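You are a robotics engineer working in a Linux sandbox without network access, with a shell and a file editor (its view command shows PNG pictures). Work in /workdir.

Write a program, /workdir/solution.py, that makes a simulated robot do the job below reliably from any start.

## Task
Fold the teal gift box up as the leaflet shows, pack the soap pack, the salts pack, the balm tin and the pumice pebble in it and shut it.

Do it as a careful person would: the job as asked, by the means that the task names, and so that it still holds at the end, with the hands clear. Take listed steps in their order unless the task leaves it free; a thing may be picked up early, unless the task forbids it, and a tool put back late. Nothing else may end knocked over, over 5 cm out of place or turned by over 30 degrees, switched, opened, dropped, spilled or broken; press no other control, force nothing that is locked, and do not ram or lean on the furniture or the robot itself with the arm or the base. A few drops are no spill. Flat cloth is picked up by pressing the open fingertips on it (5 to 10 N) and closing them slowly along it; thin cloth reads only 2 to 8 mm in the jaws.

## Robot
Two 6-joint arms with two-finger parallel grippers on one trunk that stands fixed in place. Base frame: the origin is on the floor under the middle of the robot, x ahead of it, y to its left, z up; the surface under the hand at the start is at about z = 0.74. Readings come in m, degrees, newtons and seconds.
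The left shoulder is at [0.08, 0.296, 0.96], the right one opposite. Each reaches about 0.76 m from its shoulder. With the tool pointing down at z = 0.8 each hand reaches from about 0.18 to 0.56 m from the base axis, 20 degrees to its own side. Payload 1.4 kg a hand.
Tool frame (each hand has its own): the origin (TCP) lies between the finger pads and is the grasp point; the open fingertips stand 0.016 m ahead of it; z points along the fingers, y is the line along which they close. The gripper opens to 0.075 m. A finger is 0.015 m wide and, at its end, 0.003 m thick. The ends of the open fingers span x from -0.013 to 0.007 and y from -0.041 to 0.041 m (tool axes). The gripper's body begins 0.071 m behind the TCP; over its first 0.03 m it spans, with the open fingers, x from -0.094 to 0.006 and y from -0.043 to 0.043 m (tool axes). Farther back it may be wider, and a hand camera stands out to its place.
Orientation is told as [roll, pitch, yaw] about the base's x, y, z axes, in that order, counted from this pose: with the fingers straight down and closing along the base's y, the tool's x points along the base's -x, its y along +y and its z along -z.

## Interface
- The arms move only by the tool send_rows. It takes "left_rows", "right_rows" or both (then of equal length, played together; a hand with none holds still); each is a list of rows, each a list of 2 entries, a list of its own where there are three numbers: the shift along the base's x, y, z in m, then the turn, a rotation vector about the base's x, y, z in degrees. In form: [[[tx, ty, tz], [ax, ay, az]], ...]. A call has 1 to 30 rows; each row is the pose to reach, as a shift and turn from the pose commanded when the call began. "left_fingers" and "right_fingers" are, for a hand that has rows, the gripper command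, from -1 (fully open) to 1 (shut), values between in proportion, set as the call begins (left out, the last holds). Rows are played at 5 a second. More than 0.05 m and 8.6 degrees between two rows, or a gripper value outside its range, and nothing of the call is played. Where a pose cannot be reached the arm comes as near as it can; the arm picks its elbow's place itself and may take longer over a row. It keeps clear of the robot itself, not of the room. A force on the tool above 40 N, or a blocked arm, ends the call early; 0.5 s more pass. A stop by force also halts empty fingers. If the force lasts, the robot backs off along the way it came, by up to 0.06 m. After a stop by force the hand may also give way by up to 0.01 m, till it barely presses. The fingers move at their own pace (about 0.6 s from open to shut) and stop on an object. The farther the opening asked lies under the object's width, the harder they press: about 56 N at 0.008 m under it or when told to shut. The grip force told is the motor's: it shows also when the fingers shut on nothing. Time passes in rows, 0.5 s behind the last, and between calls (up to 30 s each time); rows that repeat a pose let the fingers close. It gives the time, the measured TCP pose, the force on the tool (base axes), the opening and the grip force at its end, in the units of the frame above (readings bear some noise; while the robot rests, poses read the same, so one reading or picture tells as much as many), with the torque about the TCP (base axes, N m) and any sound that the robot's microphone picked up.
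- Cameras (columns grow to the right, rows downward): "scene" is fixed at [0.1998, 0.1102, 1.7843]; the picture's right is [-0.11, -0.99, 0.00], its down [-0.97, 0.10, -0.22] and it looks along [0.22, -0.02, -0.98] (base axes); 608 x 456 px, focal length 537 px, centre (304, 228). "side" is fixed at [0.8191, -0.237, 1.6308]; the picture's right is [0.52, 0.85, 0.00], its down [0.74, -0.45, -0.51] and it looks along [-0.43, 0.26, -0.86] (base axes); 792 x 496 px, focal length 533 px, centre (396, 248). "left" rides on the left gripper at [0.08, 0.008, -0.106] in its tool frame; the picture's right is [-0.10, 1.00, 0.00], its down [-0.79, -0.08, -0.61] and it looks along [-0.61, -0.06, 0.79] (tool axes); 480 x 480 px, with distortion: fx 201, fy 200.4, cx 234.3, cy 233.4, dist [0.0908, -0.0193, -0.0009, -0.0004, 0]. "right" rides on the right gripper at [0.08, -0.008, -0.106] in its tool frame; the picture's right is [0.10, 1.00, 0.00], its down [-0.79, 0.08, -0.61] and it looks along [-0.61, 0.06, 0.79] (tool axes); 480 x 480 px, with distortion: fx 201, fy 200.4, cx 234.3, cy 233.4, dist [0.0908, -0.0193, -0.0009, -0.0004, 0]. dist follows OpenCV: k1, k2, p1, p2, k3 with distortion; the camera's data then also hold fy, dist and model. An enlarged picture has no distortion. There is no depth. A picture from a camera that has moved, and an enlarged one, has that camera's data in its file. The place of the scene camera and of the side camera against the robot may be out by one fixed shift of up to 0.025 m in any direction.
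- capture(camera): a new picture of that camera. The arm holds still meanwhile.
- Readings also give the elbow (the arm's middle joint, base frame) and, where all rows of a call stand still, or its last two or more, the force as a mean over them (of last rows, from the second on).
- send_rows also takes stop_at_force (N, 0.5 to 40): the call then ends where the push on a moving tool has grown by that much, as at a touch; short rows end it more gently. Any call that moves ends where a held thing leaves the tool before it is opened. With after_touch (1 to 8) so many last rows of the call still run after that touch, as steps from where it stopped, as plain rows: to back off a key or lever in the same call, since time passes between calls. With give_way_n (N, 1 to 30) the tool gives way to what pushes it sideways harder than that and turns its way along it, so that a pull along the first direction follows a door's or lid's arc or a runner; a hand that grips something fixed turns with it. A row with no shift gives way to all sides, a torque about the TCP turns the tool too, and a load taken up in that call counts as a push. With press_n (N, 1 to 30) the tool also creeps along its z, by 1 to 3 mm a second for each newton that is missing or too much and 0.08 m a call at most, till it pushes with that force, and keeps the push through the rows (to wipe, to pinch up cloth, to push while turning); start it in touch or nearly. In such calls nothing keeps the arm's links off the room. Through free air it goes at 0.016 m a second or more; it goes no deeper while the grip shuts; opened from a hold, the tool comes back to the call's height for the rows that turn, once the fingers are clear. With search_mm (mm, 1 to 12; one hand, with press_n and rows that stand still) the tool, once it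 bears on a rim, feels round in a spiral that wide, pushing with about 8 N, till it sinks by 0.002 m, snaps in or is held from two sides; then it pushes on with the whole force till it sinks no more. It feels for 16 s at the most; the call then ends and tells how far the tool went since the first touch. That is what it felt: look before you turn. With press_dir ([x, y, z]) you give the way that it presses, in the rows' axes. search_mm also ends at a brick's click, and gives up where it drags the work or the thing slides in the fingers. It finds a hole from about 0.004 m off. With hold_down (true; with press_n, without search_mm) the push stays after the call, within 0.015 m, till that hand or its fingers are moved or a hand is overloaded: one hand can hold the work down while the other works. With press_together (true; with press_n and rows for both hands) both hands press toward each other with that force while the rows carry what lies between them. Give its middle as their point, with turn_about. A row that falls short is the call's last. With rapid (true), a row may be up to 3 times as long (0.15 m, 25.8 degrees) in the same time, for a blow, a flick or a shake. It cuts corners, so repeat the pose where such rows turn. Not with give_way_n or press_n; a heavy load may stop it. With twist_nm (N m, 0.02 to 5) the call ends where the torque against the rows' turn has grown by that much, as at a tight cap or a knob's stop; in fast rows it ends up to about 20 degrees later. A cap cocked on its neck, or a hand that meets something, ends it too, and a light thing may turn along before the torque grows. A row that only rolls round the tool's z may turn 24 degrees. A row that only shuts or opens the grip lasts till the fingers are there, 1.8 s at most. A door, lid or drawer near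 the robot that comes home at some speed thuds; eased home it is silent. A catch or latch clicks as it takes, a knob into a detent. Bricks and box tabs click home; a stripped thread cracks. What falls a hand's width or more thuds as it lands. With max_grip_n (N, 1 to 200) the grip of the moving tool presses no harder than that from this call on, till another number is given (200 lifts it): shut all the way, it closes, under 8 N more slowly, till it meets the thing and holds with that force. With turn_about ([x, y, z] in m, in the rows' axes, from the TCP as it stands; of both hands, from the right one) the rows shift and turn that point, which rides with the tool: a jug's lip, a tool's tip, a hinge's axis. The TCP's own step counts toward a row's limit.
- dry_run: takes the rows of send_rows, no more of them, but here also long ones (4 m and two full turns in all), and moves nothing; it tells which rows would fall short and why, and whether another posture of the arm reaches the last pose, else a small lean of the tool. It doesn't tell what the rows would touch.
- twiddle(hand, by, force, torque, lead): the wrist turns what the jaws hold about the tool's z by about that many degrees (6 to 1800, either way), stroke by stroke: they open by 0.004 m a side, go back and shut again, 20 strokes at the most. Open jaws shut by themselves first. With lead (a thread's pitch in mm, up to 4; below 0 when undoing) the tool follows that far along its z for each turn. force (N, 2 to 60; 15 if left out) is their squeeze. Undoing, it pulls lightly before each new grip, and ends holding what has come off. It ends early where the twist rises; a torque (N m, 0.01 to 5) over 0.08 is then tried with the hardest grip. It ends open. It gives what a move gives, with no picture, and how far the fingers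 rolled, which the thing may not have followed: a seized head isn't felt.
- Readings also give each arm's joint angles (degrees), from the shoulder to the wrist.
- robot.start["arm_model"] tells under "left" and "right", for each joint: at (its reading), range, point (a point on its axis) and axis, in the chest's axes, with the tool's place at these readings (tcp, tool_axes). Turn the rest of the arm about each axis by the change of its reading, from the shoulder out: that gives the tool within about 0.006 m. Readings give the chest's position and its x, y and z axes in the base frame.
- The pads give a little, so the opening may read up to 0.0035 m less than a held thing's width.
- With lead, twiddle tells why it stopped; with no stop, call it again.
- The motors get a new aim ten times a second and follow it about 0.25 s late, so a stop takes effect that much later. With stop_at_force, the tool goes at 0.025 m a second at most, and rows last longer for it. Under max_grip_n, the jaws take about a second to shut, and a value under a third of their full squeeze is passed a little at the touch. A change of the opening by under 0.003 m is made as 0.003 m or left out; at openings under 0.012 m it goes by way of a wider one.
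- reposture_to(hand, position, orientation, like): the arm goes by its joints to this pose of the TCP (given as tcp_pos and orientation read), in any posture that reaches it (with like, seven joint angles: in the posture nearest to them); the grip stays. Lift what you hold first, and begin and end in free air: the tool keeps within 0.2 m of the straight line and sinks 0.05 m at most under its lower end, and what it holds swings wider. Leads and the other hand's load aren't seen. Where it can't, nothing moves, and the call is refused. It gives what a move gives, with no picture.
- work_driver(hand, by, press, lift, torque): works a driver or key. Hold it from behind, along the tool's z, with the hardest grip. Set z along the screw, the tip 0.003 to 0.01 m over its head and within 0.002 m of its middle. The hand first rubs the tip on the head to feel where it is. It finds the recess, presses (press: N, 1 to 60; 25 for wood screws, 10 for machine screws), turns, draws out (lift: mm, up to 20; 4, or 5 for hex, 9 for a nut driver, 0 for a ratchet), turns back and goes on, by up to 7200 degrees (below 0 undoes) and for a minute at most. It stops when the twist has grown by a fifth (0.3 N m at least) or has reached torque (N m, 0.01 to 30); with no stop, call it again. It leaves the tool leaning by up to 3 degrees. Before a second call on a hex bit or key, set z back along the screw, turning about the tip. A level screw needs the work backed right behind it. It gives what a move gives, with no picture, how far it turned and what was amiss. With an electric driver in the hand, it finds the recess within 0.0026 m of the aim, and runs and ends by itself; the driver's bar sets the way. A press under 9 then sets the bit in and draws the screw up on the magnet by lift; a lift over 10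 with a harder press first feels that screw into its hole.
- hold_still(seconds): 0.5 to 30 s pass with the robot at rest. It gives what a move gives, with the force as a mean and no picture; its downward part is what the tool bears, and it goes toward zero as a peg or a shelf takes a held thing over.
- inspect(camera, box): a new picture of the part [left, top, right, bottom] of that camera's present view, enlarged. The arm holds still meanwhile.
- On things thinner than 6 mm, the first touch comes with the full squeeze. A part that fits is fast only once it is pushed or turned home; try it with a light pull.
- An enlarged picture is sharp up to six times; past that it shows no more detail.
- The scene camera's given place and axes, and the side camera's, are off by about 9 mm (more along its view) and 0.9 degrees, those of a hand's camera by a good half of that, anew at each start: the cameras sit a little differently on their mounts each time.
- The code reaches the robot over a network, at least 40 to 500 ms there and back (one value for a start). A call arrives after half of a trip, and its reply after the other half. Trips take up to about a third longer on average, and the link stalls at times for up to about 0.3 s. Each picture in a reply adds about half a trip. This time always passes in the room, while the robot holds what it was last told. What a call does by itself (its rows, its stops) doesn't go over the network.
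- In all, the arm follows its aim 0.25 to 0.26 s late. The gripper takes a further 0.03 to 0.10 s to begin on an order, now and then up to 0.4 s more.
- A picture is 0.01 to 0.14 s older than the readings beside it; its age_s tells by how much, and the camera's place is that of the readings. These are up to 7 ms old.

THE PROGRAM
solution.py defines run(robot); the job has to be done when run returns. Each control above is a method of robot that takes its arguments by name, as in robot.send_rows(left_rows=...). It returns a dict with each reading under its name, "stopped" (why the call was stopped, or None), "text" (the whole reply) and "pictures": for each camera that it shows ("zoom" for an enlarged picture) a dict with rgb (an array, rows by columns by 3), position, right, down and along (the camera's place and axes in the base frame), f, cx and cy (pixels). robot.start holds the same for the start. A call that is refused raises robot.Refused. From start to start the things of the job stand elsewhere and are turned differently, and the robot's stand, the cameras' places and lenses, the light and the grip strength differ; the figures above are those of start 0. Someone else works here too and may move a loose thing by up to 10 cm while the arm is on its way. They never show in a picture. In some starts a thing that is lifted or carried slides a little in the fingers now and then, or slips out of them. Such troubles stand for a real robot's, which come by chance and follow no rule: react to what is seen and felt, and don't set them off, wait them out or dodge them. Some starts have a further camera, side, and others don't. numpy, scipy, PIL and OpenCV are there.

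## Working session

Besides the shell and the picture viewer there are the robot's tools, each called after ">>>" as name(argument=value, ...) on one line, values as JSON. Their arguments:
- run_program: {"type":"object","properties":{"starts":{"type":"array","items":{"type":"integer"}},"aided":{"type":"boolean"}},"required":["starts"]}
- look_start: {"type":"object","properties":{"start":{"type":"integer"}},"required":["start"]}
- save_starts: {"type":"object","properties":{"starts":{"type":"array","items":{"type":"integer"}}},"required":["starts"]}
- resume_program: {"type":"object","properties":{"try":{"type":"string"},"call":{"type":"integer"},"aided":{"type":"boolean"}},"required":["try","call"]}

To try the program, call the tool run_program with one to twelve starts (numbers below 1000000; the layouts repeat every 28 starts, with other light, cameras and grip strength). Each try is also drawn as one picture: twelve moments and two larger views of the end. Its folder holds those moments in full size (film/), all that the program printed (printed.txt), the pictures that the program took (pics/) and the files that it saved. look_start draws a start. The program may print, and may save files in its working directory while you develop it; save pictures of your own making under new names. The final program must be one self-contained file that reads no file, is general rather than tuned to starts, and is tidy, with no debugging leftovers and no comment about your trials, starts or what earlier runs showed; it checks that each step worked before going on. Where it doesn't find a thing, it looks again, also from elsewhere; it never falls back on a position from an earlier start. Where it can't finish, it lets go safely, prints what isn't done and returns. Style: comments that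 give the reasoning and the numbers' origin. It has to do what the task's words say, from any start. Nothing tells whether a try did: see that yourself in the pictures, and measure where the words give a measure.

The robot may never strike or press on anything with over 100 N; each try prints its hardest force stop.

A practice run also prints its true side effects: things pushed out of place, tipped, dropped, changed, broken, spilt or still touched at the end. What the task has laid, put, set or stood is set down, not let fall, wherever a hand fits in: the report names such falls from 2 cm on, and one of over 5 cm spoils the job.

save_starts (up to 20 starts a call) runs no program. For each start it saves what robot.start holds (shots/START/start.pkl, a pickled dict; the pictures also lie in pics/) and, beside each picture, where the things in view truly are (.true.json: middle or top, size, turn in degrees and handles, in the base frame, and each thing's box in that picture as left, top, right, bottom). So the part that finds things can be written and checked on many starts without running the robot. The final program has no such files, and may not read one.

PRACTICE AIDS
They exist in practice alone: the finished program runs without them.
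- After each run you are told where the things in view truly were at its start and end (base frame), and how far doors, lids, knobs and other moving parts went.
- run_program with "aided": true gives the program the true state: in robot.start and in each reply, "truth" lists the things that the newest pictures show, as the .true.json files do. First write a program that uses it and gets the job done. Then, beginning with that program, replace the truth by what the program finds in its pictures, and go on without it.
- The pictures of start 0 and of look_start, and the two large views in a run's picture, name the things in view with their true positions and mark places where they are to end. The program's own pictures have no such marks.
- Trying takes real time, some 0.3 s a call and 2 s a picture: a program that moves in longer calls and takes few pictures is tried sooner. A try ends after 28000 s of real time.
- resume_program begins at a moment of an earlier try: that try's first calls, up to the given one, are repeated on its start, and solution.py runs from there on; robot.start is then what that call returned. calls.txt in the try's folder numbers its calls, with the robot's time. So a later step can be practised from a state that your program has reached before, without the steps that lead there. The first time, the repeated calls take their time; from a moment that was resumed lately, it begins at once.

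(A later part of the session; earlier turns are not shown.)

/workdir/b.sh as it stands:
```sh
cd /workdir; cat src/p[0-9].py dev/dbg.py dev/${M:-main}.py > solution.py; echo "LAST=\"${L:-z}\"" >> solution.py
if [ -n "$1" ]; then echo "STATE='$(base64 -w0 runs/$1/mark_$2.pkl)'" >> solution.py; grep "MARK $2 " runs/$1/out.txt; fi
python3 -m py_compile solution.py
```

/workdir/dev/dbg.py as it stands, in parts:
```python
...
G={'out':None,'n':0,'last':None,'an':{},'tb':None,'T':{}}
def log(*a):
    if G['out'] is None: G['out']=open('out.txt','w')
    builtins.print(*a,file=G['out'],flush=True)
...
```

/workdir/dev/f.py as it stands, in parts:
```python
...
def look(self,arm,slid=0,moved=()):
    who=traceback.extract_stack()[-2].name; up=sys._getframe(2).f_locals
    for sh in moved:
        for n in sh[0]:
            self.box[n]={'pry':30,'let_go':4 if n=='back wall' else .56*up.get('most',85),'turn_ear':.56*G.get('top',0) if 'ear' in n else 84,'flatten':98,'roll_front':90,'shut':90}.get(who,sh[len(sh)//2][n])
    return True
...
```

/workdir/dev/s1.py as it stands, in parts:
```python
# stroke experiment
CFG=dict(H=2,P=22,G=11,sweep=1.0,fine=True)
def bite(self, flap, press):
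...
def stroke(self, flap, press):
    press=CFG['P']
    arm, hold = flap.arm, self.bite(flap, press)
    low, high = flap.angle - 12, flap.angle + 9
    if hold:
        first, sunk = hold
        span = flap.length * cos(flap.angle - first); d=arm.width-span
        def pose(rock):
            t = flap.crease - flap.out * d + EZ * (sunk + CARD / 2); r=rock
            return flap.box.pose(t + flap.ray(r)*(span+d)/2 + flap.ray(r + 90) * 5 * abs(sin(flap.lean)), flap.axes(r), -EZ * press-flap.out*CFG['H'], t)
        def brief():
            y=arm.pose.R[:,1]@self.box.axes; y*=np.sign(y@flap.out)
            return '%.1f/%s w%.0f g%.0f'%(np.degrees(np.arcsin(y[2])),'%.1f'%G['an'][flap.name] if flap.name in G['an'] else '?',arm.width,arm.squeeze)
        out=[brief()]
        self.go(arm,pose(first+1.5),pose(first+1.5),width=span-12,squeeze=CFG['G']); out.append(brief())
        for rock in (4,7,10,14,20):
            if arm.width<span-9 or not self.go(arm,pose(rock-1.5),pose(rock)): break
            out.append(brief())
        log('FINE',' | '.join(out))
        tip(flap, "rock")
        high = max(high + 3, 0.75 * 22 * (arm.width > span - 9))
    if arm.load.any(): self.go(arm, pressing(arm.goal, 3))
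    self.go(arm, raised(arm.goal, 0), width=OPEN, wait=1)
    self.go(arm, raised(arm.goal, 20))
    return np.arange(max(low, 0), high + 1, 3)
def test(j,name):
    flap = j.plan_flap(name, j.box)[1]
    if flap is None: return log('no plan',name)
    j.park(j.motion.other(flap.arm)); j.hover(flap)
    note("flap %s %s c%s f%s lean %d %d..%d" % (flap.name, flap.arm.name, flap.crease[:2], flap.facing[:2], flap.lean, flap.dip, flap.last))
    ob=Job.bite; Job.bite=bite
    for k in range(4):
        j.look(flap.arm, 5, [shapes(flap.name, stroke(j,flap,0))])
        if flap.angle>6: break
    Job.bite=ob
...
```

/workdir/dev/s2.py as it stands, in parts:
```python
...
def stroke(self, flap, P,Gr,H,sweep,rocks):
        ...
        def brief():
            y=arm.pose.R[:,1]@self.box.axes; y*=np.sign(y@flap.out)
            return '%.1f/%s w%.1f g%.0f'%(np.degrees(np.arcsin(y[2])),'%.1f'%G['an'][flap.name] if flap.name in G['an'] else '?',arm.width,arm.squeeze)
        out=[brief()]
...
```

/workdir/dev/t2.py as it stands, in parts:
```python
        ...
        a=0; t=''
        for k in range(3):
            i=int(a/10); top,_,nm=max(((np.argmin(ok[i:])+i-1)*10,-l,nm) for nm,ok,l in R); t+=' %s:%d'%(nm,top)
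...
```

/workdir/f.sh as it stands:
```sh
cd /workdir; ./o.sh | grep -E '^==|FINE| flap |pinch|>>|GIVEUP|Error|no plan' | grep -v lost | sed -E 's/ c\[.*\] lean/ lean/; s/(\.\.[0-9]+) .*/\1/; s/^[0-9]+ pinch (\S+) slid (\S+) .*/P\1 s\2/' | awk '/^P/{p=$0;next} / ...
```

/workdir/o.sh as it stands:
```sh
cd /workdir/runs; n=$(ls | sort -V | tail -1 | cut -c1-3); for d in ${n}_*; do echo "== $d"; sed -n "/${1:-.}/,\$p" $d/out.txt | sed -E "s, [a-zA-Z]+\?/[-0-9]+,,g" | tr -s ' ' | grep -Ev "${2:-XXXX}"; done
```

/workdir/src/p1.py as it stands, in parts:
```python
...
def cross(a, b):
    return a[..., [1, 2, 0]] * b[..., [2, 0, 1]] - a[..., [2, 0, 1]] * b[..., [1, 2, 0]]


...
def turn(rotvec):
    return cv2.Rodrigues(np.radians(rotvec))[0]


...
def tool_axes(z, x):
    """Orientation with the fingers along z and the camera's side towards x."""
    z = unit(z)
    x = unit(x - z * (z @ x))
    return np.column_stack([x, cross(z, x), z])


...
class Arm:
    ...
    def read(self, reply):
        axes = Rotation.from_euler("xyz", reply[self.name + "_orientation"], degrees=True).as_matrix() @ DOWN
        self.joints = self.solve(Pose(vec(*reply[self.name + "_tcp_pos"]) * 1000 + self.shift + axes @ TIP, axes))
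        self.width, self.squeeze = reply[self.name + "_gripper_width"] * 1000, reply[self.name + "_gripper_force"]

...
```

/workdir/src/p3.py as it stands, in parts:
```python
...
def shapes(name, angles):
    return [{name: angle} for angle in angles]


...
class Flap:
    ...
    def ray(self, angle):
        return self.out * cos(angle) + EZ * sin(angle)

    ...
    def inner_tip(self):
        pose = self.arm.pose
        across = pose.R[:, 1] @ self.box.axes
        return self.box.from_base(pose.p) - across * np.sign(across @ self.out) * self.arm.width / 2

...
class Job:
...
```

>>> run_program(starts=[1,3,9,22], aided=true)

```text
start 1: the program ran to its end; ended at 154 s after 100 calls; force stops 0; side effects: none; picture: runs/085_start1/film.png
truly, at the start (base frame, m): teal gift box middle [0.384, 0.113, 0.741], turned -164.0 degrees; soap pack middle [0.346, 0.401, 0.751], turned 178.0 degrees; teal gift box inside top [0.385, 0.111, 0.743], turned -164.0 degrees; salts pack middle [0.466, -0.288, 0.751], turned 3.0 degrees; balm tin middle [0.368, -0.315, 0.75], turned -84.0 degrees; pumice pebble middle [0.448, 0.451, 0.751], turned -122.0 degrees; teal gift box right back ear middle [0.295, -0.033, 0.741], turned to 0.0 degrees (shut 90.0, open 0.0); teal gift box right lid wing middle [0.336, -0.14, 0.741], turned to 0.0 degrees (shut 90.0, open 0.0); teal gift box wall top middle [0.345, 0.25, 0.741], turned to -0.0 degrees (shut 90.0, open 0.0); teal gift box front wall middle [0.353, 0.224, 0.741], turned to -0.0 degrees (shut 90.0, open 0.0); teal gift box inner wall middle [0.338, 0.276, 0.741], turned to 0.0 degrees (shut 90.0, open 0.0); teal gift box right front ear middle [0.232, 0.191, 0.741], turned to -0.0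 degrees (shut 90.0, open 0.0); teal gift box right side middle [0.263, 0.078, 0.741], turned to 0.0 degrees (shut 90.0, open 0.0); teal gift box back wall middle [0.416, 0.001, 0.741], turned to -0.0 degrees (shut 90.0, open 0.0); teal gift box left front ear middle [0.473, 0.26, 0.741], turned to -0.0 degrees (shut 90.0, open 0.0); teal gift box lid middle [0.446, -0.105, 0.741], turned to 0.0 degrees (shut 90.0, open 0.0)
truly, at the end (base frame, m): teal gift box middle [0.396, 0.057, 0.742], turned 179.0 degrees; soap pack middle [0.346, 0.401, 0.751], turned 178.0 degrees; teal gift box inside top [0.396, 0.056, 0.743], turned 179.0 degrees; salts pack middle [0.466, -0.299, 0.751], turned -1.0 degrees; balm tin middle [0.368, -0.317, 0.75], turned -83.0 degrees; pumice pebble middle [0.448, 0.451, 0.751], turned -122.0 degrees; teal gift box left front ear middle [0.523, 0.173, 0.744], turned to -0.0 degrees (shut 90.0, open 0.0); teal gift box left side middle [0.521, 0.056, 0.744], turned to 6.7 degrees (shut 90.0, open 0.0); teal gift box front wall middle [0.397, 0.173, 0.742], turned to 0.0 degrees (shut 90.0, open 0.0); teal gift box wall top middle [0.398, 0.201, 0.742], turned to 0.0 degrees (shut 90.0, open 0.0); teal gift box inner wall middle [0.398, 0.227, 0.742], turned to 0.0 degrees (shut 90.0, open 0.0); teal gift box left back ear middle [0.52, -0.06, 0.744], turned to 0.0 degrees (shut 90.0, open 0.0); teal gift box back wall middle [0.394, -0.058, 0.742], turned to -0.0 degrees (shut 90.0, open 0.0); gift box leaflet middle [0.742, 0.109, 0.873], turned -78.0 degrees; teal gift box right front ear middle [0.272, 0.177, 0.742], turned to 0.0 degrees (shut 90.0, open 0.0); teal gift box right side middle [0.27, 0.059, 0.742], turned to 0.0 degrees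 (shut 90.0, open 0.0)
truly, parts that move: teal gift box right back ear turns from 90 (shut) to 0 (open) degrees: 0 at the start, 0 to 0 on the way, 0 at the end; teal gift box right lid wing turns from 90 (shut) to 0 (open) degrees: 0 at the start, 0 to 0.1 on the way, 0.1 at the end; teal gift box wall top turns from 90 (shut) to 0 (open) degrees: -0 at the start, -0 to -0 on the way, 0 at the end; teal gift box front wall turns from 90 (shut) to 0 (open) degrees: -0 at the start, -0 to -0 on the way, 0 at the end; teal gift box inner wall turns from 90 (shut) to 0 (open) degrees: 0 at the start, 0 to 0 on the way, 0 at the end; teal gift box right front ear turns from 90 (shut) to 0 (open) degrees: -0 at the start, -0 to -0 on the way, 0 at the end; teal gift box right side turns from 90 (shut) to 0 (open) degrees: 0 at the start, 0 to 0 on the way, 0 at the end; teal gift box back wall turns from 90 (shut) to 0 (open) degrees: -0 at the start, -0.1 to 0.3 on the way, -0 at the end

start 3: the program ran to its end; ended at 198 s after 130 calls; force stops 0; side effects: none; picture: runs/085_start3/film.png
truly, at the start (base frame, m): teal gift box middle [0.45, 0.032, 0.741], turned 160.0 degrees; soap pack middle [0.411, 0.302, 0.751], turned -107.0 degrees; teal gift box inside top [0.449, 0.031, 0.743], turned 160.0 degrees; salts pack middle [0.565, -0.362, 0.751], turned -66.0 degrees; balm tin middle [0.365, -0.398, 0.75], turned 103.0 degrees; pumice pebble middle [0.524, 0.317, 0.751], turned 170.0 degrees; teal gift box right side middle [0.332, 0.075, 0.741], turned to 0.0 degrees (shut 90.0, open 0.0); teal gift box right front ear middle [0.372, 0.186, 0.741], turned to -0.0 degrees (shut 90.0, open 0.0); teal gift box right lid wing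 middle [0.262, -0.144, 0.741], turned to 0.0 degrees (shut 90.0, open 0.0); teal gift box lid middle [0.372, -0.18, 0.741], turned to 0.0 degrees (shut 90.0, open 0.0); teal gift box right back ear middle [0.292, -0.033, 0.741], turned to 0.0 degrees (shut 90.0, open 0.0); teal gift box lid flap middle [0.336, -0.28, 0.741], turned to 0.0 degrees (shut 90.0, open 0.0); teal gift box back wall middle [0.41, -0.076, 0.741], turned to -0.0 degrees (shut 90.0, open 0.0); teal gift box front wall middle [0.49, 0.141, 0.741], turned to -0.0 degrees (shut 90.0, open 0.0); teal gift box wall top middle [0.499, 0.167, 0.741], turned to -0.0 degrees (shut 90.0, open 0.0); teal gift box inner wall middle [0.508, 0.192, 0.741], turned to 0.0 degrees (shut 90.0, open 0.0)
truly, at the end (base frame, m): teal gift box middle [0.391, 0.057, 0.742], turned -180.0 degrees; soap pack middle [0.411, 0.302, 0.751], turned -107.0 degrees; teal gift box inside top [0.391, 0.056, 0.743], turned -180.0 degrees; salts pack middle [0.565, -0.362, 0.751], turned -66.0 degrees; balm tin middle [0.365, -0.398, 0.75], turned 103.0 degrees; pumice pebble middle [0.524, 0.317, 0.751], turned 170.0 degrees; teal gift box left side middle [0.516, 0.058, 0.744], turned to 6.6 degrees (shut 90.0, open 0.0); teal gift box left front ear middle [0.516, 0.175, 0.744], turned to 0.0 degrees (shut 90.0, open 0.0); teal gift box front wall middle [0.39, 0.173, 0.742], turned to 0.0 degrees (shut 90.0, open 0.0); teal gift box wall top middle [0.39, 0.2, 0.742], turned to 0.0 degrees (shut 90.0, open 0.0); teal gift box inner wall middle [0.39, 0.227, 0.742], turned to 0.0 degrees (shut 90.0, open 0.0); teal gift box left back ear middle [0.516, -0.058, 0.744], turned to 0.0 degrees (shut 90.0, open 0.0); teal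 gift box back wall middle [0.391, -0.058, 0.741], turned to -0.0 degrees (shut 90.0, open 0.0); teal gift box right side middle [0.265, 0.057, 0.742], turned to 0.2 degrees (shut 90.0, open 0.0); teal gift box right front ear middle [0.265, 0.175, 0.742], turned to 0.0 degrees (shut 90.0, open 0.0); teal gift box left lid wing middle [0.507, -0.172, 0.742], turned to 0.1 degrees (shut 90.0, open 0.0)
truly, parts that move: teal gift box right side turns from 90 (shut) to 0 (open) degrees: 0 at the start, 0 to 0.2 on the way, 0.2 at the end; teal gift box right front ear turns from 90 (shut) to 0 (open) degrees: -0 at the start, -0 to 0.1 on the way, 0 at the end; teal gift box right lid wing turns from 90 (shut) to 0 (open) degrees: 0 at the start, 0 to 0.1 on the way, 0.1 at the end; teal gift box lid turns from 90 (shut) to 0 (open) degrees: 0 at the start, -0.1 to 0.6 on the way, 0 at the end; teal gift box right back ear turns from 90 (shut) to 0 (open) degrees: 0 at the start, 0 to 0 on the way, 0 at the end; teal gift box lid flap turns from 90 (shut) to 0 (open) degrees: 0 at the start, 0 to 89.4 on the way, 50.1 at the end; teal gift box back wall turns from 90 (shut) to 0 (open) degrees: -0 at the start, -0.1 to 0.1 on the way, -0 at the end; teal gift box front wall turns from 90 (shut) to 0 (open) degrees: -0 at the start, -0 to -0 on the way, 0 at the end

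start 9: the program ran to its end; ended at 164 s after 112 calls; force stops 0; side effects: none; picture: runs/085_start9/film.png
truly, at the start (base frame, m): teal gift box middle [0.494, 0.104, 0.741], turned -171.0 degrees; soap pack middle [0.357, 0.398, 0.751], turned -63.0 degrees; teal gift box inside top [0.494, 0.103, 0.743], turned -171.0 degrees; salts pack middle [0.543, -0.38, 0.751], turned -123.0 degrees; balm tin middle [0.4, -0.339, 0.75], turned 57.0 degrees; pumice pebble middle [0.58, 0.391, 0.751], turned -110.0 degrees; teal gift box right front ear middle [0.351, 0.2, 0.741], turned to -0.0 degrees (shut 90.0, open 0.0); teal gift box right back ear middle [0.389, -0.03, 0.741], turned to 0.0 degrees (shut 90.0, open 0.0); teal gift box right lid wing middle [0.417, -0.141, 0.741], turned to 0.0 degrees (shut 90.0, open 0.0); teal gift box right side middle [0.37, 0.084, 0.741], turned to 0.0 degrees (shut 90.0, open 0.0); teal gift box front wall middle [0.475, 0.219, 0.741], turned to -0.0 degrees (shut 90.0, open 0.0); teal gift box wall top middle [0.471, 0.246, 0.741], turned to -0.0 degrees (shut 90.0, open 0.0); teal gift box inner wall middle [0.467, 0.272, 0.741], turned to 0.0 degrees (shut 90.0, open 0.0); teal gift box back wall middle [0.513, -0.01, 0.741], turned to -0.0 degrees (shut 90.0, open 0.0); teal gift box lid middle [0.531, -0.119, 0.741], turned to 0.0 degrees (shut 90.0, open 0.0); teal gift box left front ear middle [0.599, 0.24, 0.741], turned to -0.0 degrees (shut 90.0, open 0.0)
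truly, at the end (base frame, m): teal gift box middle [0.396, 0.056, 0.742], turned -180.0 degrees; soap pack middle [0.357, 0.398, 0.751], turned -63.0 degrees; teal gift box inside top [0.396, 0.054, 0.743], turned -180.0 degrees; salts pack middle [0.543, -0.38, 0.751], turned -123.0 degrees; balm tin middle [0.4, -0.339, 0.75], turned 57.0 degrees; pumice pebble middle [0.58, 0.391, 0.751], turned -110.0 degrees; teal gift box left front ear middle [0.521, 0.173, 0.746], turned to 0.0 degrees (shut 90.0, open 0.0); teal gift box left side middle [0.521, 0.056, 0.746], turned to 11.7 degrees (shut 90.0, open 0.0); teal gift box front wall middle [0.396, 0.172, 0.742], turned to 0.0 degrees (shut 90.0, open 0.0); teal gift box wall top middle [0.395, 0.199, 0.742], turned to -0.0 degrees (shut 90.0, open 0.0); teal gift box inner wall middle [0.395, 0.226, 0.742], turned to -0.0 degrees (shut 90.0, open 0.0); teal gift box left back ear middle [0.521, -0.059, 0.746], turned to 0.0 degrees (shut 90.0, open 0.0); teal gift box back wall middle [0.396, -0.06, 0.742], turned to -0.0 degrees (shut 90.0, open 0.0); teal gift box right front ear middle [0.27, 0.173, 0.742], turned to 0.1 degrees (shut 90.0, open 0.0); teal gift box right side middle [0.27, 0.056, 0.742], turned to 0.0 degrees (shut 90.0, open 0.0); gift box leaflet middle [0.786, 0.134, 0.873], turned -82.0 degrees
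truly, parts that move: teal gift box right front ear turns from 90 (shut) to 0 (open) degrees: -0 at the start, -0 to 0.1 on the way, 0.1 at the end; teal gift box right back ear turns from 90 (shut) to 0 (open) degrees: 0 at the start, 0 to 0 on the way, 0 at the end; teal gift box right lid wing turns from 90 (shut) to 0 (open) degrees: 0 at the start, 0 to 0.1 on the way, 0.1 at the end; teal gift box right side turns from 90 (shut) to 0 (open) degrees: 0 at the start, 0 to 0 on the way, 0 at the end; teal gift box front wall turns from 90 (shut) to 0 (open) degrees: -0 at the start, -0 to -0 on the way, 0 at the end; teal gift box wall top turns from 90 (shut) to 0 (open) degrees: -0 at the start, -0 to -0 on the way, -0 at the end; teal gift box inner wall turns from 90 (shut) to 0 (open) degrees: 0 at the start, 0 to 0 on the way, -0 at the end; teal gift box back wall turns from 90 (shut) to 0 (open) degrees: -0 at the start, -0.1 to -0 on the way, -0 at the end

start 22: the program ran to its end; ended at 261 s after 172 calls; force stops 0; side effects: none; picture: runs/085_start22/film.png
truly, at the start (base frame, m): teal gift box middle [0.43, 0.069, 0.741], turned -173.0 degrees; soap pack middle [0.377, 0.339, 0.751], turned -71.0 degrees; teal gift box inside top [0.43, 0.067, 0.743], turned -173.0 degrees; salts pack middle [0.491, -0.369, 0.751], turned -45.0 degrees; balm tin middle [0.377, -0.358, 0.75], turned -64.0 degrees; pumice pebble middle [0.473, 0.397, 0.751], turned 128.0 degrees; teal gift box right front ear middle [0.29, 0.169, 0.741], turned to -0.0 degrees (shut 90.0, open 0.0); teal gift box right side middle [0.305, 0.053, 0.741], turned to 0.0 degrees (shut 90.0, open 0.0); teal gift box front wall middle [0.415, 0.184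, 0.741], turned to -0.0 degrees (shut 90.0, open 0.0); teal gift box wall top middle [0.411, 0.211, 0.741], turned to -0.0 degrees (shut 90.0, open 0.0); teal gift box right back ear middle [0.32, -0.061, 0.741], turned to 0.0 degrees (shut 90.0, open 0.0); teal gift box inner wall middle [0.408, 0.238, 0.741], turned to 0.0 degrees (shut 90.0, open 0.0); teal gift box right lid wing middle [0.344, -0.173, 0.741], turned to 0.0 degrees (shut 90.0, open 0.0); teal gift box back wall middle [0.445, -0.046, 0.741], turned to -0.0 degrees (shut 90.0, open 0.0); teal gift box left front ear middle [0.539, 0.202, 0.741], turned to -0.0 degrees (shut 90.0, open 0.0); teal gift box lid middle [0.459, -0.155, 0.741], turned to 0.0 degrees (shut 90.0, open 0.0)
truly, at the end (base frame, m): teal gift box middle [0.392, 0.058, 0.742], turned 179.0 degrees; soap pack middle [0.377, 0.339, 0.751], turned -71.0 degrees; teal gift box inside top [0.392, 0.056, 0.743], turned 179.0 degrees; salts pack middle [0.491, -0.369, 0.751], turned -45.0 degrees; balm tin middle [0.377, -0.358, 0.75], turned -64.0 degrees; pumice pebble middle [0.473, 0.397, 0.751], turned 128.0 degrees; teal gift box left front ear middle [0.519, 0.173, 0.745], turned to 0.0 degrees (shut 90.0, open 0.0); teal gift box left side middle [0.517, 0.056, 0.745], turned to 7.2 degrees (shut 90.0, open 0.0); teal gift box front wall middle [0.394, 0.174, 0.742], turned to 0.1 degrees (shut 90.0, open 0.0); teal gift box wall top middle [0.394, 0.201, 0.742], turned to -0.0 degrees (shut 90.0, open 0.0); teal gift box inner wall middle [0.394, 0.228, 0.742], turned to 0.0 degrees (shut 90.0, open 0.0); teal gift box left back ear middle [0.515, -0.059, 0.745], turned to 0.0 degrees (shut 90.0, open 0.0); teal gift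 box back wall middle [0.39, -0.058, 0.741], turned to -0.0 degrees (shut 90.0, open 0.0); teal gift box right front ear middle [0.268, 0.177, 0.742], turned to 0.0 degrees (shut 90.0, open 0.0); teal gift box right side middle [0.266, 0.06, 0.742], turned to 0.0 degrees (shut 90.0, open 0.0); teal gift box left lid wing middle [0.504, -0.173, 0.742], turned to 0.1 degrees (shut 90.0, open 0.0)
truly, parts that move: teal gift box right front ear turns from 90 (shut) to 0 (open) degrees: -0 at the start, -0 to -0 on the way, 0 at the end; teal gift box right side turns from 90 (shut) to 0 (open) degrees: 0 at the start, 0 to 0 on the way, 0 at the end; teal gift box front wall turns from 90 (shut) to 0 (open) degrees: -0 at the start, -0 to 0.2 on the way, 0.1 at the end; teal gift box wall top turns from 90 (shut) to 0 (open) degrees: -0 at the start, -0 to -0 on the way, -0 at the end; teal gift box right back ear turns from 90 (shut) to 0 (open) degrees: 0 at the start, 0 to 0 on the way, 0 at the end; teal gift box inner wall turns from 90 (shut) to 0 (open) degrees: 0 at the start, 0 to 0 on the way, 0 at the end; teal gift box right lid wing turns from 90 (shut) to 0 (open) degrees: 0 at the start, 0 to 0.1 on the way, 0.1 at the end; teal gift box back wall turns from 90 (shut) to 0 (open) degrees: -0 at the start, -0.1 to -0 on the way, -0 at the end
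```

```bash
cd /workdir && ./f.sh
```

```text
== 085_start1
19 flap lid flap right lean 0 0..60
P-4.7 s4  -2.5/0.2 w60 g17 | -2.5/0.2 w60 g11 | 2.6/8.4 w60 g9 | 5.4/12.7 w59 g8 | 8.5/17.1 w59 g9 | 12.4/23.3 w58 g10 | 18.7/33.1 w57 g7
32 flap lid flap right lean 0 0..60
58 flap far wing right lean 0 0..60
P-4.7 s12  -1.7/2.5 w57 g11 | -1.3/3.6 w56 g12 | 3.8/11.6 w55 g10 | 7.0/16.0 w55 g8 | 8.9/0.6 w39 g0 | 11.3/0.6 w28 g0
P-4.8 s7  -2.5/1.9 w59 g5 | -2.3/2.8 w57 g10 | 3.4/12.0 w57 g8 | 6.3/16.4 w57 g7 | 9.2/20.6 w56 g14 | 12.9/26.2 w56 g10 | 18.9/34.4 w53 g7
87 flap far side left lean 0 0..60
P-4.7 s13  -2.5/0.6 w54 g9 | -2.6/0.6 w54 g9 | 2.6/7.4 w54 g7 | 5.5/10.1 w52 g9 | 8.3/13.3 w52 g8 | 12.0/17.5 w52 g7 | 18.4/24.3 w50 g8
== 085_start22
19 flap lid flap right lean 0 0..60
P-4.7 s6  -2.1/0.1 w62 g3 | -1.9/0.7 w59 g9 | 2.9/8.2 w59 g8 | 6.4/0.0 w48 g0 | 7.7/0.0 w29 g0
P-5.1 s10  -1.8/1.3 w56 g9 | -1.8/1.2 w56 g9 | 3.1/8.4 w55 g8 | 6.3/0.0 w41 g0 | 8.0/0.1 w29 g0
P-5.1 s7  -2.1/0.6 w59 g11 | -2.1/0.6 w58 g11 | 3.2/8.7 w58 g10 | 6.1/13.1 w58 g8 | 8.8/16.6 w57 g7 | 12.2/1.2 w42 g0 | 16.9/1.2 w28 g0
P-4.0 s7  -1.7/2.0 w60 g8 | -1.5/2.5 w60 g8 | 3.5/10.2 w57 g15 | 6.1/14.1 w57 g14 | 8.9/18.2 w56 g11 | 12.5/23.7 w56 g9 | 18.8/32.5 w54 g8
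67 flap lid flap right lean 0 0..60
93 flap far wing right lean 0 0..60
P-4.7 s8  -2.2/1.4 w60 g7 | -1.9/2.1 w60 g7 | 3.4/10.9 w59 g13 | 6.4/6.6 w58 g2 | 7.2/0.1 w30 g0
P-4.6 s7  -2.5/1.0 w61 g8 | -1.7/2.6 w60 g8 | 1.7/0.3 w27 g0
P-4.3 s12  -1.7/2.2 w55 g9 | -1.8/2.5 w55 g9 | 3.2/10.3 w55 g7 | 4.8/0.1 w34 g0 | 6.6/0.1 w27 g0
P-3.9 s7  -2.0/1.6 w63 g6 | -1.2/3.4 w62 g13 | 3.3/11.5 w62 g11 | 5.3/0.1 w46 g0 | 6.6/0.1 w30 g0
139 flap far side left lean 0 0..60
P-4.7 s12  -2.0/0.9 w53 g8 | -2.2/0.7 w53 g9 | 3.1/7.5 w53 g8 | 5.8/10.8 w53 g7 | 8.5/0.0 w38 g0
P-4.2 s8  -2.0/0.8 w56 g8 | -1.8/1.2 w56 g8 | 2.5/0.5 w39 g0
P-4.4 s7  -2.1/1.4 w57 g6 | -1.7/1.7 w54 g13 | 3.3/8.1 w53 g13 | 6.0/11.4 w53 g12 | 8.8/14.7 w53 g11 | 12.7/19.1 w53 g9 | 18.7/26.0 w52 g8
== 085_start3
19 flap lid flap right lean 0 0..55
P-4.7 s14  -0.9/2.5 w54 g12 | -1.0/2.5 w54 g12 | 3.9/9.2 w54 g10 | 7.0/13.6 w54 g10 | 9.7/17.4 w53 g8 | 13.5/5.2 w34 g0 | 18.1/5.2 w27 g0
P-1.5 s11  0.9/10.6 w57 g10 | 0.9/10.6 w57 g11 | 3.5/10.8 w57 g10 | 6.8/15.8 w57 g9 | 9.3/19.0 w56 g8 | 14.2/24.4 w52 g9 | 20.2/31.5 w48 g8
45 flap lid flap right lean 0 0..55
71 flap far wing right lean 0 0..60
P-4.7 s14  -2.0/1.4 w54 g9 | -2.1/1.4 w54 g9 | 2.9/9.2 w54 g7 | 5.1/0.1 w39 g0 | 6.6/0.1 w30 g0
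P-3.5 s9  -1.6/1.7 w57 g9 | -1.5/2.2 w57 g9 | 2.8/9.2 w57 g6 | 4.1/0.2 w27 g0
P-3.5 s5  -1.9/0.8 w60 g9 | -1.2/2.3 w60 g8 | 3.4/9.1 w57 g8 | 4.3/0.2 w30 g0
P-3.5 s5  -1.7/1.5 w60 g4 | -1.1/2.8 w58 g11 | 3.0/9.9 w58 g8 | 5.6/0.1 w53 g0 | 7.1/0.1 w30 g0
117 flap far side left lean -6 0..60
P-4.7 s17  -1.9/0.4 w56 g7 | -1.9/1.1 w54 g9 | 3.6/8.0 w53 g8 | 6.6/11.4 w53 g7 | 9.5/14.3 w51 g10 | 13.7/18.9 w50 g9 | 19.3/25.2 w50 g7
== 085_start9
19 flap lid flap right lean 12 0..60
P-4.7 s2  -2.1/0.1 w58 g10 | -2.2/0.1 w58 g9 | 2.9/7.9 w58 g8 | 5.9/12.2 w55 g12 | 8.7/16.4 w55 g9 | 12.2/21.8 w55 g7 | 18.5/5.1 w36 g0
P-2.9 s1  -1.1/6.3 w59 g9 | -1.1/6.4 w59 g8 | 2.6/12.3 w59 g7 | 5.9/17.1 w56 g13 | 8.6/21.2 w56 g10 | 12.5/27.4 w55 g6 | 18.7/35.9 w53 g8
45 flap lid flap right lean 6 0..55
69 flap far wing right lean 0 0..60
P-4.7 s17  -2.1/2.0 w52 g12 | -2.4/2.0 w51 g14 | 2.9/9.8 w50 g13 | 5.9/13.7 w50 g11 | 8.6/17.4 w50 g10 | 12.6/22.7 w50 g8 | 18.3/28.4 w47 g8
86 flap far side left lean -6 0..60
P-4.7 s17  -1.7/1.0 w54 g10 | -1.8/0.9 w54 g9 | 3.2/7.8 w54 g9 | 6.0/11.2 w54 g7 | 9.6/14.5 w52 g10 | 12.9/18.2 w51 g8 | 19.0/25.1 w51 g6
P-1.5 s3  -0.6/8.6 w63 g9 | -0.1/9.8 w63 g8 | 2.4/13.4 w63 g8 | 5.7/17.9 w60 g12 | 8.3/21.5 w60 g11 | 12.0/26.7 w60 g8 | 18.2/31.7 w55 g9
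```

```bash
cd /workdir; python3 - <<'EOF'
s=open('dev/s2.py').read()
s=s.replace("return '%.1f/%s w%.1f g%.0f'%(","return ('I%.0f,%.0f B%.0f '%((flap.inner_tip()-flap.crease)@flap.out,(flap.inner_tip()-flap.crease)@flap.facing,G['tb'][0]))+'%.1f/%s w%.0f g%.0f'%(")
s=s[:s.index("    R=(1,3")]+'''    R=(2,4,5.5,7,8.5)
    for cfg,lean in (((22,14,3,1.5,R),0),((22,14,0,1.5,R),0),((22,14,0,1.5,R),5),((22,14,0,1.5,R),-5),((28,14,0,1.5,R),0)):
        flap.lean=lean
        j.look(flap.arm, 5, [shapes(flap.name, stroke(j,flap,*cfg))])
'''
open('dev/s2.py','w').write(s)
EOF
M=s2 ./b.sh 081_start22 a
```

```text
MARK a 59 T93 [411.  57.  -1.]
```

>>> resume_program(try="081_start22", call=59, aided=true)

```text
start 22: the program ran to its end; ended at 181 s after 67 calls; force stops 0; side effects: none; picture: runs/086_start22/film.png
truly, at the start (base frame, m): teal gift box middle [0.43, 0.069, 0.741], turned -173.0 degrees; soap pack middle [0.377, 0.339, 0.751], turned -71.0 degrees; teal gift box inside top [0.43, 0.067, 0.743], turned -173.0 degrees; salts pack middle [0.491, -0.369, 0.751], turned -45.0 degrees; balm tin middle [0.377, -0.358, 0.75], turned -64.0 degrees; pumice pebble middle [0.473, 0.397, 0.751], turned 128.0 degrees; teal gift box right front ear middle [0.29, 0.169, 0.741], turned to -0.0 degrees (shut 90.0, open 0.0); teal gift box right side middle [0.305, 0.053, 0.741], turned to 0.0 degrees (shut 90.0, open 0.0); teal gift box front wall middle [0.415, 0.184, 0.741], turned to -0.0 degrees (shut 90.0, open 0.0); teal gift box wall top middle [0.411, 0.211, 0.741], turned to -0.0 degrees (shut 90.0, open 0.0); teal gift box right back ear middle [0.32, -0.061, 0.741], turned to 0.0 degrees (shut 90.0, open 0.0); teal gift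 box inner wall middle [0.408, 0.238, 0.741], turned to 0.0 degrees (shut 90.0, open 0.0); teal gift box right lid wing middle [0.344, -0.173, 0.741], turned to 0.0 degrees (shut 90.0, open 0.0); teal gift box back wall middle [0.445, -0.046, 0.741], turned to -0.0 degrees (shut 90.0, open 0.0); teal gift box left front ear middle [0.539, 0.202, 0.741], turned to -0.0 degrees (shut 90.0, open 0.0); teal gift box lid middle [0.459, -0.155, 0.741], turned to 0.0 degrees (shut 90.0, open 0.0)
truly, at the end (base frame, m): teal gift box middle [0.405, 0.056, 0.742], turned 177.0 degrees; soap pack middle [0.377, 0.339, 0.751], turned -71.0 degrees; teal gift box inside top [0.405, 0.054, 0.743], turned 177.0 degrees; salts pack middle [0.491, -0.369, 0.751], turned -45.0 degrees; balm tin middle [0.377, -0.358, 0.75], turned -64.0 degrees; pumice pebble middle [0.473, 0.397, 0.751], turned 128.0 degrees; teal gift box left lid wing middle [0.507, -0.18, 0.743], turned to 5.3 degrees (shut 90.0, open 0.0); teal gift box lid middle [0.392, -0.17, 0.741], turned to 0.0 degrees (shut 90.0, open 0.0); teal gift box left back ear middle [0.524, -0.067, 0.742], turned to 0.0 degrees (shut 90.0, open 0.0); teal gift box lid flap middle [0.386, -0.269, 0.757], turned to 50.8 degrees (shut 90.0, open 0.0); teal gift box back wall middle [0.398, -0.06, 0.742], turned to -0.0 degrees (shut 90.0, open 0.0); teal gift box right lid wing middle [0.276, -0.166, 0.742], turned to 1.4 degrees (shut 90.0, open 0.0); teal gift box left side middle [0.531, 0.048, 0.742], turned to 0.0 degrees (shut 90.0, open 0.0); teal gift box right back ear middle [0.273, -0.052, 0.742], turned to 0.0 degrees (shut 90.0, open 0.0); teal gift box right side middle [0.28, 0.063, 0.742], turned to 1.1 degrees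 (shut 90.0, open 0.0); teal gift box left front ear middle [0.537, 0.166, 0.742], turned to 0.0 degrees (shut 90.0, open 0.0)
truly, parts that move: teal gift box right front ear turns from 90 (shut) to 0 (open) degrees: -0 at the start, -0 to -0 on the way, -0 at the end; teal gift box right side turns from 90 (shut) to 0 (open) degrees: 0 at the start, 0 to 1.3 on the way, 1.1 at the end; teal gift box front wall turns from 90 (shut) to 0 (open) degrees: -0 at the start, -0 to -0 on the way, -0 at the end; teal gift box wall top turns from 90 (shut) to 0 (open) degrees: -0 at the start, -0 to -0 on the way, -0 at the end; teal gift box right back ear turns from 90 (shut) to 0 (open) degrees: 0 at the start, 0 to 0 on the way, 0 at the end; teal gift box inner wall turns from 90 (shut) to 0 (open) degrees: 0 at the start, 0 to 0 on the way, -0 at the end; teal gift box right lid wing turns from 90 (shut) to 0 (open) degrees: 0 at the start, 0 to 1.4 on the way, 1.4 at the end; teal gift box back wall turns from 90 (shut) to 0 (open) degrees: -0 at the start, -0.1 to -0 on the way, -0 at the end
```

```bash
cd /workdir && ./f.sh
```

```text
== 086_start22
P-4.7 s14  P22 G14 H3 Fz17: I-14,-1 B411 -1.7/2.4 w53 g10 | I-16,-1 B411 -3.9/0.2 w52 g14 | I-18,-1 B411 1.0/7.1 w52 g14 | I-19,-2 B411 2.7/9.5 w52 g13 | I-19,-2 B411 4.5/11.9 w51 g12 | I-19,-2 B411 5.7/13.5 w51 g11 | I-19,-1 B411 7.1/15.1 w51 g11
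P-4.7 s8  P22 G14 H0 Fz18: I-21,2 B409 -2.3/1.2 w60 g6 | I-20,-0 B409 -3.4/0.0 w59 g10 | I-20,2 B409 2.2/8.4 w58 g13 | I-20,2 B409 3.9/11.0 w58 g12 | I-20,2 B409 5.7/13.1 w58 g11 | I-19,2 B410 5.9/0.8 w42 g0 | I-19,1 B410 6.3/0.8 w30 g0
P-4.3 s9  P22 G14 H0 Fz17: I-23,-1 B409 -1.7/2.5 w62 g6 | I-23,-2 B409 -2.8/0.9 w61 g9 | I-23,-1 B409 1.9/7.3 w61 g8 | I-22,-1 B409 3.7/1.4 w55 g0 | I-21,-1 B409 4.0/1.4 w39 g0 | I-21,-1 B410 4.3/1.4 w27 g0
P-4.0 s5  P22 G14 H0 Fz17: I-25,-1 B408 -2.0/2.6 w64 g7 | I-26,-1 B408 -2.6/1.8 w64 g15 | I-26,-1 B408 1.6/8.8 w64 g14 | I-26,-1 B408 3.9/12.6 w64 g12 | I-26,-1 B408 5.3/14.8 w63 g12 | I-26,-1 B408 6.7/17.2 w63 g11 | I-28,-1 B408 7.8/19.3 w63 g10
P-2.6 s2  P28 G14 H0 Fz23: I-32,-1 B408 -1.3/7.6 w68 g3 | I-32,-1 B408 -1.5/7.6 w68 g14 | I-32,-1 B408 1.5/9.6 w68 g14 | I-33,-1 B408 3.7/13.7 w68 g12 | I-33,-1 B408 4.9/15.9 w67 g11 | I-33,-1 B408 6.2/18.3 w67 g10 | I-33,-1 B408 7.8/21.2 w67 g15
```

```bash
cd /workdir; python3 - <<'EOF'
s=open('dev/s1.py').read()
s=s.replace("CFG=dict(H=2,P=22,G=11,sweep=1.0,fine=True)","""CFG=dict(H=2,P=22,G=14,sweep=2.0,fine=True)
class Tw(Flap):
    def axes(self, rock):
        return turn(self.ray(rock) * self.lean) @ tool_axes(self.ray(rock - 90), self.facing-self.ray(rock)*0.04)
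""")
s=s.replace("    ob=Job.bite;","    flap.__class__=Tw; sg=-np.sign(cross(flap.out,flap.facing)[2]); log('flap sg',sg,' flap lean*sg',flap.lean*sg); flap.lean=sg*max(flap.lean*sg,5) if flap.lean*sg>=0 else flap.lean\n    ob=Job.bite;")
s=s.replace("for k in range(4)","for k in range(3)").replace("flap.angle>6","flap.angle>5").replace("(4,7,10,14,20)","(4,7,11,20)")
open('dev/s1.py','w').write(s)
EOF
M=s1 ./b.sh
```

```text
(no output)
```

>>> run_program(starts=[3,22,24], aided=true)

```text
start 3: the program ran to its end; ended at 226 s after 147 calls; force stops 0; side effects: none; picture: runs/087_start3/film.png
truly, at the start (base frame, m): teal gift box middle [0.45, 0.032, 0.741], turned 160.0 degrees; soap pack middle [0.411, 0.302, 0.751], turned -107.0 degrees; teal gift box inside top [0.449, 0.031, 0.743], turned 160.0 degrees; salts pack middle [0.565, -0.362, 0.751], turned -66.0 degrees; balm tin middle [0.365, -0.398, 0.75], turned 103.0 degrees; pumice pebble middle [0.524, 0.317, 0.751], turned 170.0 degrees; teal gift box right side middle [0.332, 0.075, 0.741], turned to 0.0 degrees (shut 90.0, open 0.0); teal gift box right front ear middle [0.372, 0.186, 0.741], turned to -0.0 degrees (shut 90.0, open 0.0); teal gift box right lid wing middle [0.262, -0.144, 0.741], turned to 0.0 degrees (shut 90.0, open 0.0); teal gift box lid middle [0.372, -0.18, 0.741], turned to 0.0 degrees (shut 90.0, open 0.0); teal gift box right back ear middle [0.292, -0.033, 0.741], turned to 0.0 degrees (shut 90.0, open 0.0); teal gift box lid flap middle [0.336, -0.28, 0.741], turned to 0.0 degrees (shut 90.0, open 0.0); teal gift box back wall middle [0.41, -0.076, 0.741], turned to -0.0 degrees (shut 90.0, open 0.0); teal gift box front wall middle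 [0.49, 0.141, 0.741], turned to -0.0 degrees (shut 90.0, open 0.0); teal gift box wall top middle [0.499, 0.167, 0.741], turned to -0.0 degrees (shut 90.0, open 0.0); teal gift box inner wall middle [0.508, 0.192, 0.741], turned to 0.0 degrees (shut 90.0, open 0.0)
truly, at the end (base frame, m): teal gift box middle [0.395, 0.056, 0.742], turned 180.0 degrees; soap pack middle [0.387, 0.305, 0.751], turned -137.0 degrees; teal gift box inside top [0.395, 0.054, 0.743], turned 180.0 degrees; salts pack middle [0.565, -0.362, 0.751], turned -66.0 degrees; balm tin middle [0.365, -0.398, 0.75], turned 103.0 degrees; pumice pebble middle [0.524, 0.317, 0.751], turned 170.0 degrees; teal gift box left side middle [0.52, 0.056, 0.742], turned to 0.2 degrees (shut 90.0, open 0.0); teal gift box left front ear middle [0.52, 0.173, 0.742], turned to 0.1 degrees (shut 90.0, open 0.0); teal gift box front wall middle [0.395, 0.171, 0.742], turned to 0.0 degrees (shut 90.0, open 0.0); teal gift box wall top middle [0.395, 0.199, 0.742], turned to 0.0 degrees (shut 90.0, open 0.0); teal gift box inner wall middle [0.395, 0.226, 0.742], turned to 0.0 degrees (shut 90.0, open 0.0); teal gift box left back ear middle [0.52, -0.06, 0.742], turned to 0.0 degrees (shut 90.0, open 0.0); teal gift box back wall middle [0.395, -0.06, 0.742], turned to -0.0 degrees (shut 90.0, open 0.0); teal gift box right side middle [0.269, 0.056, 0.742], turned to 0.1 degrees (shut 90.0, open 0.0); teal gift box right front ear middle [0.269, 0.173, 0.742], turned to 0.0 degrees (shut 90.0, open 0.0); teal gift box left lid wing middle [0.51, -0.174, 0.742], turned to 0.1 degrees (shut 90.0, open 0.0)
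truly, parts that move: teal gift box right side turns from 90 (shut) to 0 (open) degrees: 0 at the start, 0 to 0.1 on the way, 0.1 at the end; teal gift box right front ear turns from 90 (shut) to 0 (open) degrees: -0 at the start, -0 to -0 on the way, 0 at the end; teal gift box right lid wing turns from 90 (shut) to 0 (open) degrees: 0 at the start, 0 to 0.1 on the way, 0.1 at the end; teal gift box lid turns from 90 (shut) to 0 (open) degrees: 0 at the start, -0.2 to 0 on the way, 0 at the end; teal gift box right back ear turns from 90 (shut) to 0 (open) degrees: 0 at the start, 0 to 0 on the way, 0 at the end; teal gift box lid flap turns from 90 (shut) to 0 (open) degrees: 0 at the start, 0 to 89.7 on the way, 50.2 at the end; teal gift box back wall turns from 90 (shut) to 0 (open) degrees: -0 at the start, -0 to 0.1 on the way, -0 at the end; teal gift box front wall turns from 90 (shut) to 0 (open) degrees: -0 at the start, -0 to -0 on the way, 0 at the end

start 22: the program ran to its end; ended at 238 s after 150 calls; force stops 0; side effects: none; picture: runs/087_start22/film.png
truly, at the start (base frame, m): teal gift box middle [0.43, 0.069, 0.741], turned -173.0 degrees; soap pack middle [0.377, 0.339, 0.751], turned -71.0 degrees; teal gift box inside top [0.43, 0.067, 0.743], turned -173.0 degrees; salts pack middle [0.491, -0.369, 0.751], turned -45.0 degrees; balm tin middle [0.377, -0.358, 0.75], turned -64.0 degrees; pumice pebble middle [0.473, 0.397, 0.751], turned 128.0 degrees; teal gift box right front ear middle [0.29, 0.169, 0.741], turned to -0.0 degrees (shut 90.0, open 0.0); teal gift box right side middle [0.305, 0.053, 0.741], turned to 0.0 degrees (shut 90.0, open 0.0); teal gift box front wall middle [0.415, 0.184,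 0.741], turned to -0.0 degrees (shut 90.0, open 0.0); teal gift box wall top middle [0.411, 0.211, 0.741], turned to -0.0 degrees (shut 90.0, open 0.0); teal gift box right back ear middle [0.32, -0.061, 0.741], turned to 0.0 degrees (shut 90.0, open 0.0); teal gift box inner wall middle [0.408, 0.238, 0.741], turned to 0.0 degrees (shut 90.0, open 0.0); teal gift box right lid wing middle [0.344, -0.173, 0.741], turned to 0.0 degrees (shut 90.0, open 0.0); teal gift box back wall middle [0.445, -0.046, 0.741], turned to -0.0 degrees (shut 90.0, open 0.0); teal gift box left front ear middle [0.539, 0.202, 0.741], turned to -0.0 degrees (shut 90.0, open 0.0); teal gift box lid middle [0.459, -0.155, 0.741], turned to 0.0 degrees (shut 90.0, open 0.0)
truly, at the end (base frame, m): teal gift box middle [0.399, 0.054, 0.742], turned 180.0 degrees; soap pack middle [0.377, 0.339, 0.751], turned -71.0 degrees; teal gift box inside top [0.399, 0.052, 0.743], turned 180.0 degrees; salts pack middle [0.491, -0.369, 0.751], turned -45.0 degrees; balm tin middle [0.377, -0.358, 0.75], turned -64.0 degrees; pumice pebble middle [0.473, 0.397, 0.751], turned 128.0 degrees; teal gift box left side middle [0.525, 0.053, 0.743], turned to 4.1 degrees (shut 90.0, open 0.0); teal gift box left front ear middle [0.525, 0.171, 0.743], turned to 0.0 degrees (shut 90.0, open 0.0); teal gift box front wall middle [0.4, 0.17, 0.742], turned to 0.0 degrees (shut 90.0, open 0.0); teal gift box wall top middle [0.4, 0.197, 0.742], turned to 0.0 degrees (shut 90.0, open 0.0); teal gift box inner wall middle [0.4, 0.224, 0.742], turned to 0.0 degrees (shut 90.0, open 0.0); teal gift box left back ear middle [0.524, -0.062, 0.743], turned to 0.0 degrees (shut 90.0, open 0.0); teal gift box back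 wall middle [0.398, -0.062, 0.742], turned to -0.0 degrees (shut 90.0, open 0.0); teal gift box right side middle [0.273, 0.055, 0.742], turned to 0.0 degrees (shut 90.0, open 0.0); teal gift box right front ear middle [0.274, 0.172, 0.742], turned to 0.0 degrees (shut 90.0, open 0.0); gift box leaflet middle [0.796, 0.033, 0.873], turned -91.0 degrees
truly, parts that move: teal gift box right front ear turns from 90 (shut) to 0 (open) degrees: -0 at the start, -0 to -0 on the way, 0 at the end; teal gift box right side turns from 90 (shut) to 0 (open) degrees: 0 at the start, 0 to 0 on the way, 0 at the end; teal gift box front wall turns from 90 (shut) to 0 (open) degrees: -0 at the start, -0 to -0 on the way, 0 at the end; teal gift box wall top turns from 90 (shut) to 0 (open) degrees: -0 at the start, -0 to -0 on the way, 0 at the end; teal gift box right back ear turns from 90 (shut) to 0 (open) degrees: 0 at the start, 0 to 0 on the way, 0 at the end; teal gift box inner wall turns from 90 (shut) to 0 (open) degrees: 0 at the start, 0 to 0 on the way, 0 at the end; teal gift box right lid wing turns from 90 (shut) to 0 (open) degrees: 0 at the start, 0 to 0.1 on the way, 0.1 at the end; teal gift box back wall turns from 90 (shut) to 0 (open) degrees: -0 at the start, -0.1 to -0 on the way, -0 at the end

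start 24: the program ran to its end; ended at 190 s after 105 calls; force stops 0; side effects: none; picture: runs/087_start24/film.png
truly, at the start (base frame, m): teal gift box middle [0.494, 0.148, 0.741], turned 165.0 degrees; soap pack middle [0.398, 0.403, 0.751], turned -25.0 degrees; teal gift box inside top [0.494, 0.146, 0.743], turned 165.0 degrees; salts pack middle [0.584, -0.344, 0.751], turned -179.0 degrees; balm tin middle [0.476, -0.36, 0.75], turned 24.0 degrees; pumice pebble middle [0.586, 0.394, 0.751], turned -68.0 degrees; teal gift box right side middle [0.373, 0.181, 0.741], turned to 0.0 degrees (shut 90.0, open 0.0); teal gift box right back ear middle [0.343, 0.069, 0.741], turned to 0.0 degrees (shut 90.0, open 0.0); teal gift box right front ear middle [0.404, 0.294, 0.741], turned to -0.0 degrees (shut 90.0, open 0.0); teal gift box right lid wing middle [0.323, -0.044, 0.741], turned to 0.0 degrees (shut 90.0, open 0.0); teal gift box back wall middle [0.464, 0.036, 0.741], turned to -0.0 degrees (shut 90.0, open 0.0); teal gift box front wall middle [0.524, 0.26, 0.741], turned to -0.0 degrees (shut 90.0, open 0.0); teal gift box wall top middle [0.531, 0.286, 0.741], turned to -0.0 degrees (shut 90.0, open 0.0); teal gift box lid flap middle [0.408, -0.173, 0.741], turned to 0.0 degrees (shut 90.0, open 0.0); teal gift box lid middle [0.435, -0.071, 0.741], turned to 0.0 degrees (shut 90.0, open 0.0); teal gift box inner wall middle [0.538, 0.312, 0.741], turned to 0.0 degrees (shut 90.0, open 0.0)
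truly, at the end (base frame, m): teal gift box middle [0.402, 0.057, 0.742], turned 179.0 degrees; soap pack middle [0.398, 0.403, 0.751], turned -25.0 degrees; teal gift box inside top [0.402, 0.055, 0.743], turned 179.0 degrees; salts pack middle [0.584, -0.344, 0.751], turned -179.0 degrees; balm tin middle [0.476, -0.36, 0.75], turned 24.0 degrees; pumice pebble middle [0.586, 0.394, 0.751], turned -68.0 degrees; teal gift box left side middle [0.528, 0.055, 0.742], turned to 0.9 degrees (shut 90.0, open 0.0); teal gift box left front ear middle [0.53, 0.172, 0.742], turned to 0.1 degrees (shut 90.0, open 0.0); teal gift box front wall middle [0.404, 0.173, 0.742], turned to 0.0 degrees (shut 90.0, open 0.0); teal gift box wall top middle [0.405, 0.2, 0.742], turned to 0.0 degrees (shut 90.0, open 0.0); teal gift box inner wall middle [0.405, 0.227, 0.742], turned to 0.0 degrees (shut 90.0, open 0.0); teal gift box left back ear middle [0.526, -0.06, 0.742], turned to 0.0 degrees (shut 90.0, open 0.0); teal gift box back wall middle [0.401, -0.059, 0.742], turned to -0.0 degrees (shut 90.0, open 0.0); teal gift box right side middle [0.277, 0.059, 0.742], turned to 0.4 degrees (shut 90.0, open 0.0); teal gift box right front ear middle [0.279, 0.176, 0.742], turned to 0.0 degrees (shut 90.0, open 0.0); teal gift box left lid wing middle [0.515, -0.174, 0.745], turned to 11.1 degrees (shut 90.0, open 0.0)
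truly, parts that move: teal gift box right side turns from 90 (shut) to 0 (open) degrees: 0 at the start, 0 to 0.4 on the way, 0.4 at the end; teal gift box right back ear turns from 90 (shut) to 0 (open) degrees: 0 at the start, 0 to 0.1 on the way, 0.1 at the end; teal gift box right front ear turns from 90 (shut) to 0 (open) degrees: -0 at the start, -0 to -0 on the way, 0 at the end; teal gift box right lid wing turns from 90 (shut) to 0 (open) degrees: 0 at the start, 0 to 0.2 on the way, 0.2 at the end; teal gift box back wall turns from 90 (shut) to 0 (open) degrees: -0 at the start, -0.1 to -0 on the way, -0 at the end; teal gift box front wall turns from 90 (shut) to 0 (open) degrees: -0 at the start, -0 to 0.1 on the way, 0 at the end; teal gift box wall top turns from 90 (shut) to 0 (open) degrees: -0 at the start, -0 to -0 on the way, 0 at the end; teal gift box lid flap turns from 90 (shut) to 0 (open) degrees: 0 at the start, 0 to 89 on the way, 49.5 at the end
```

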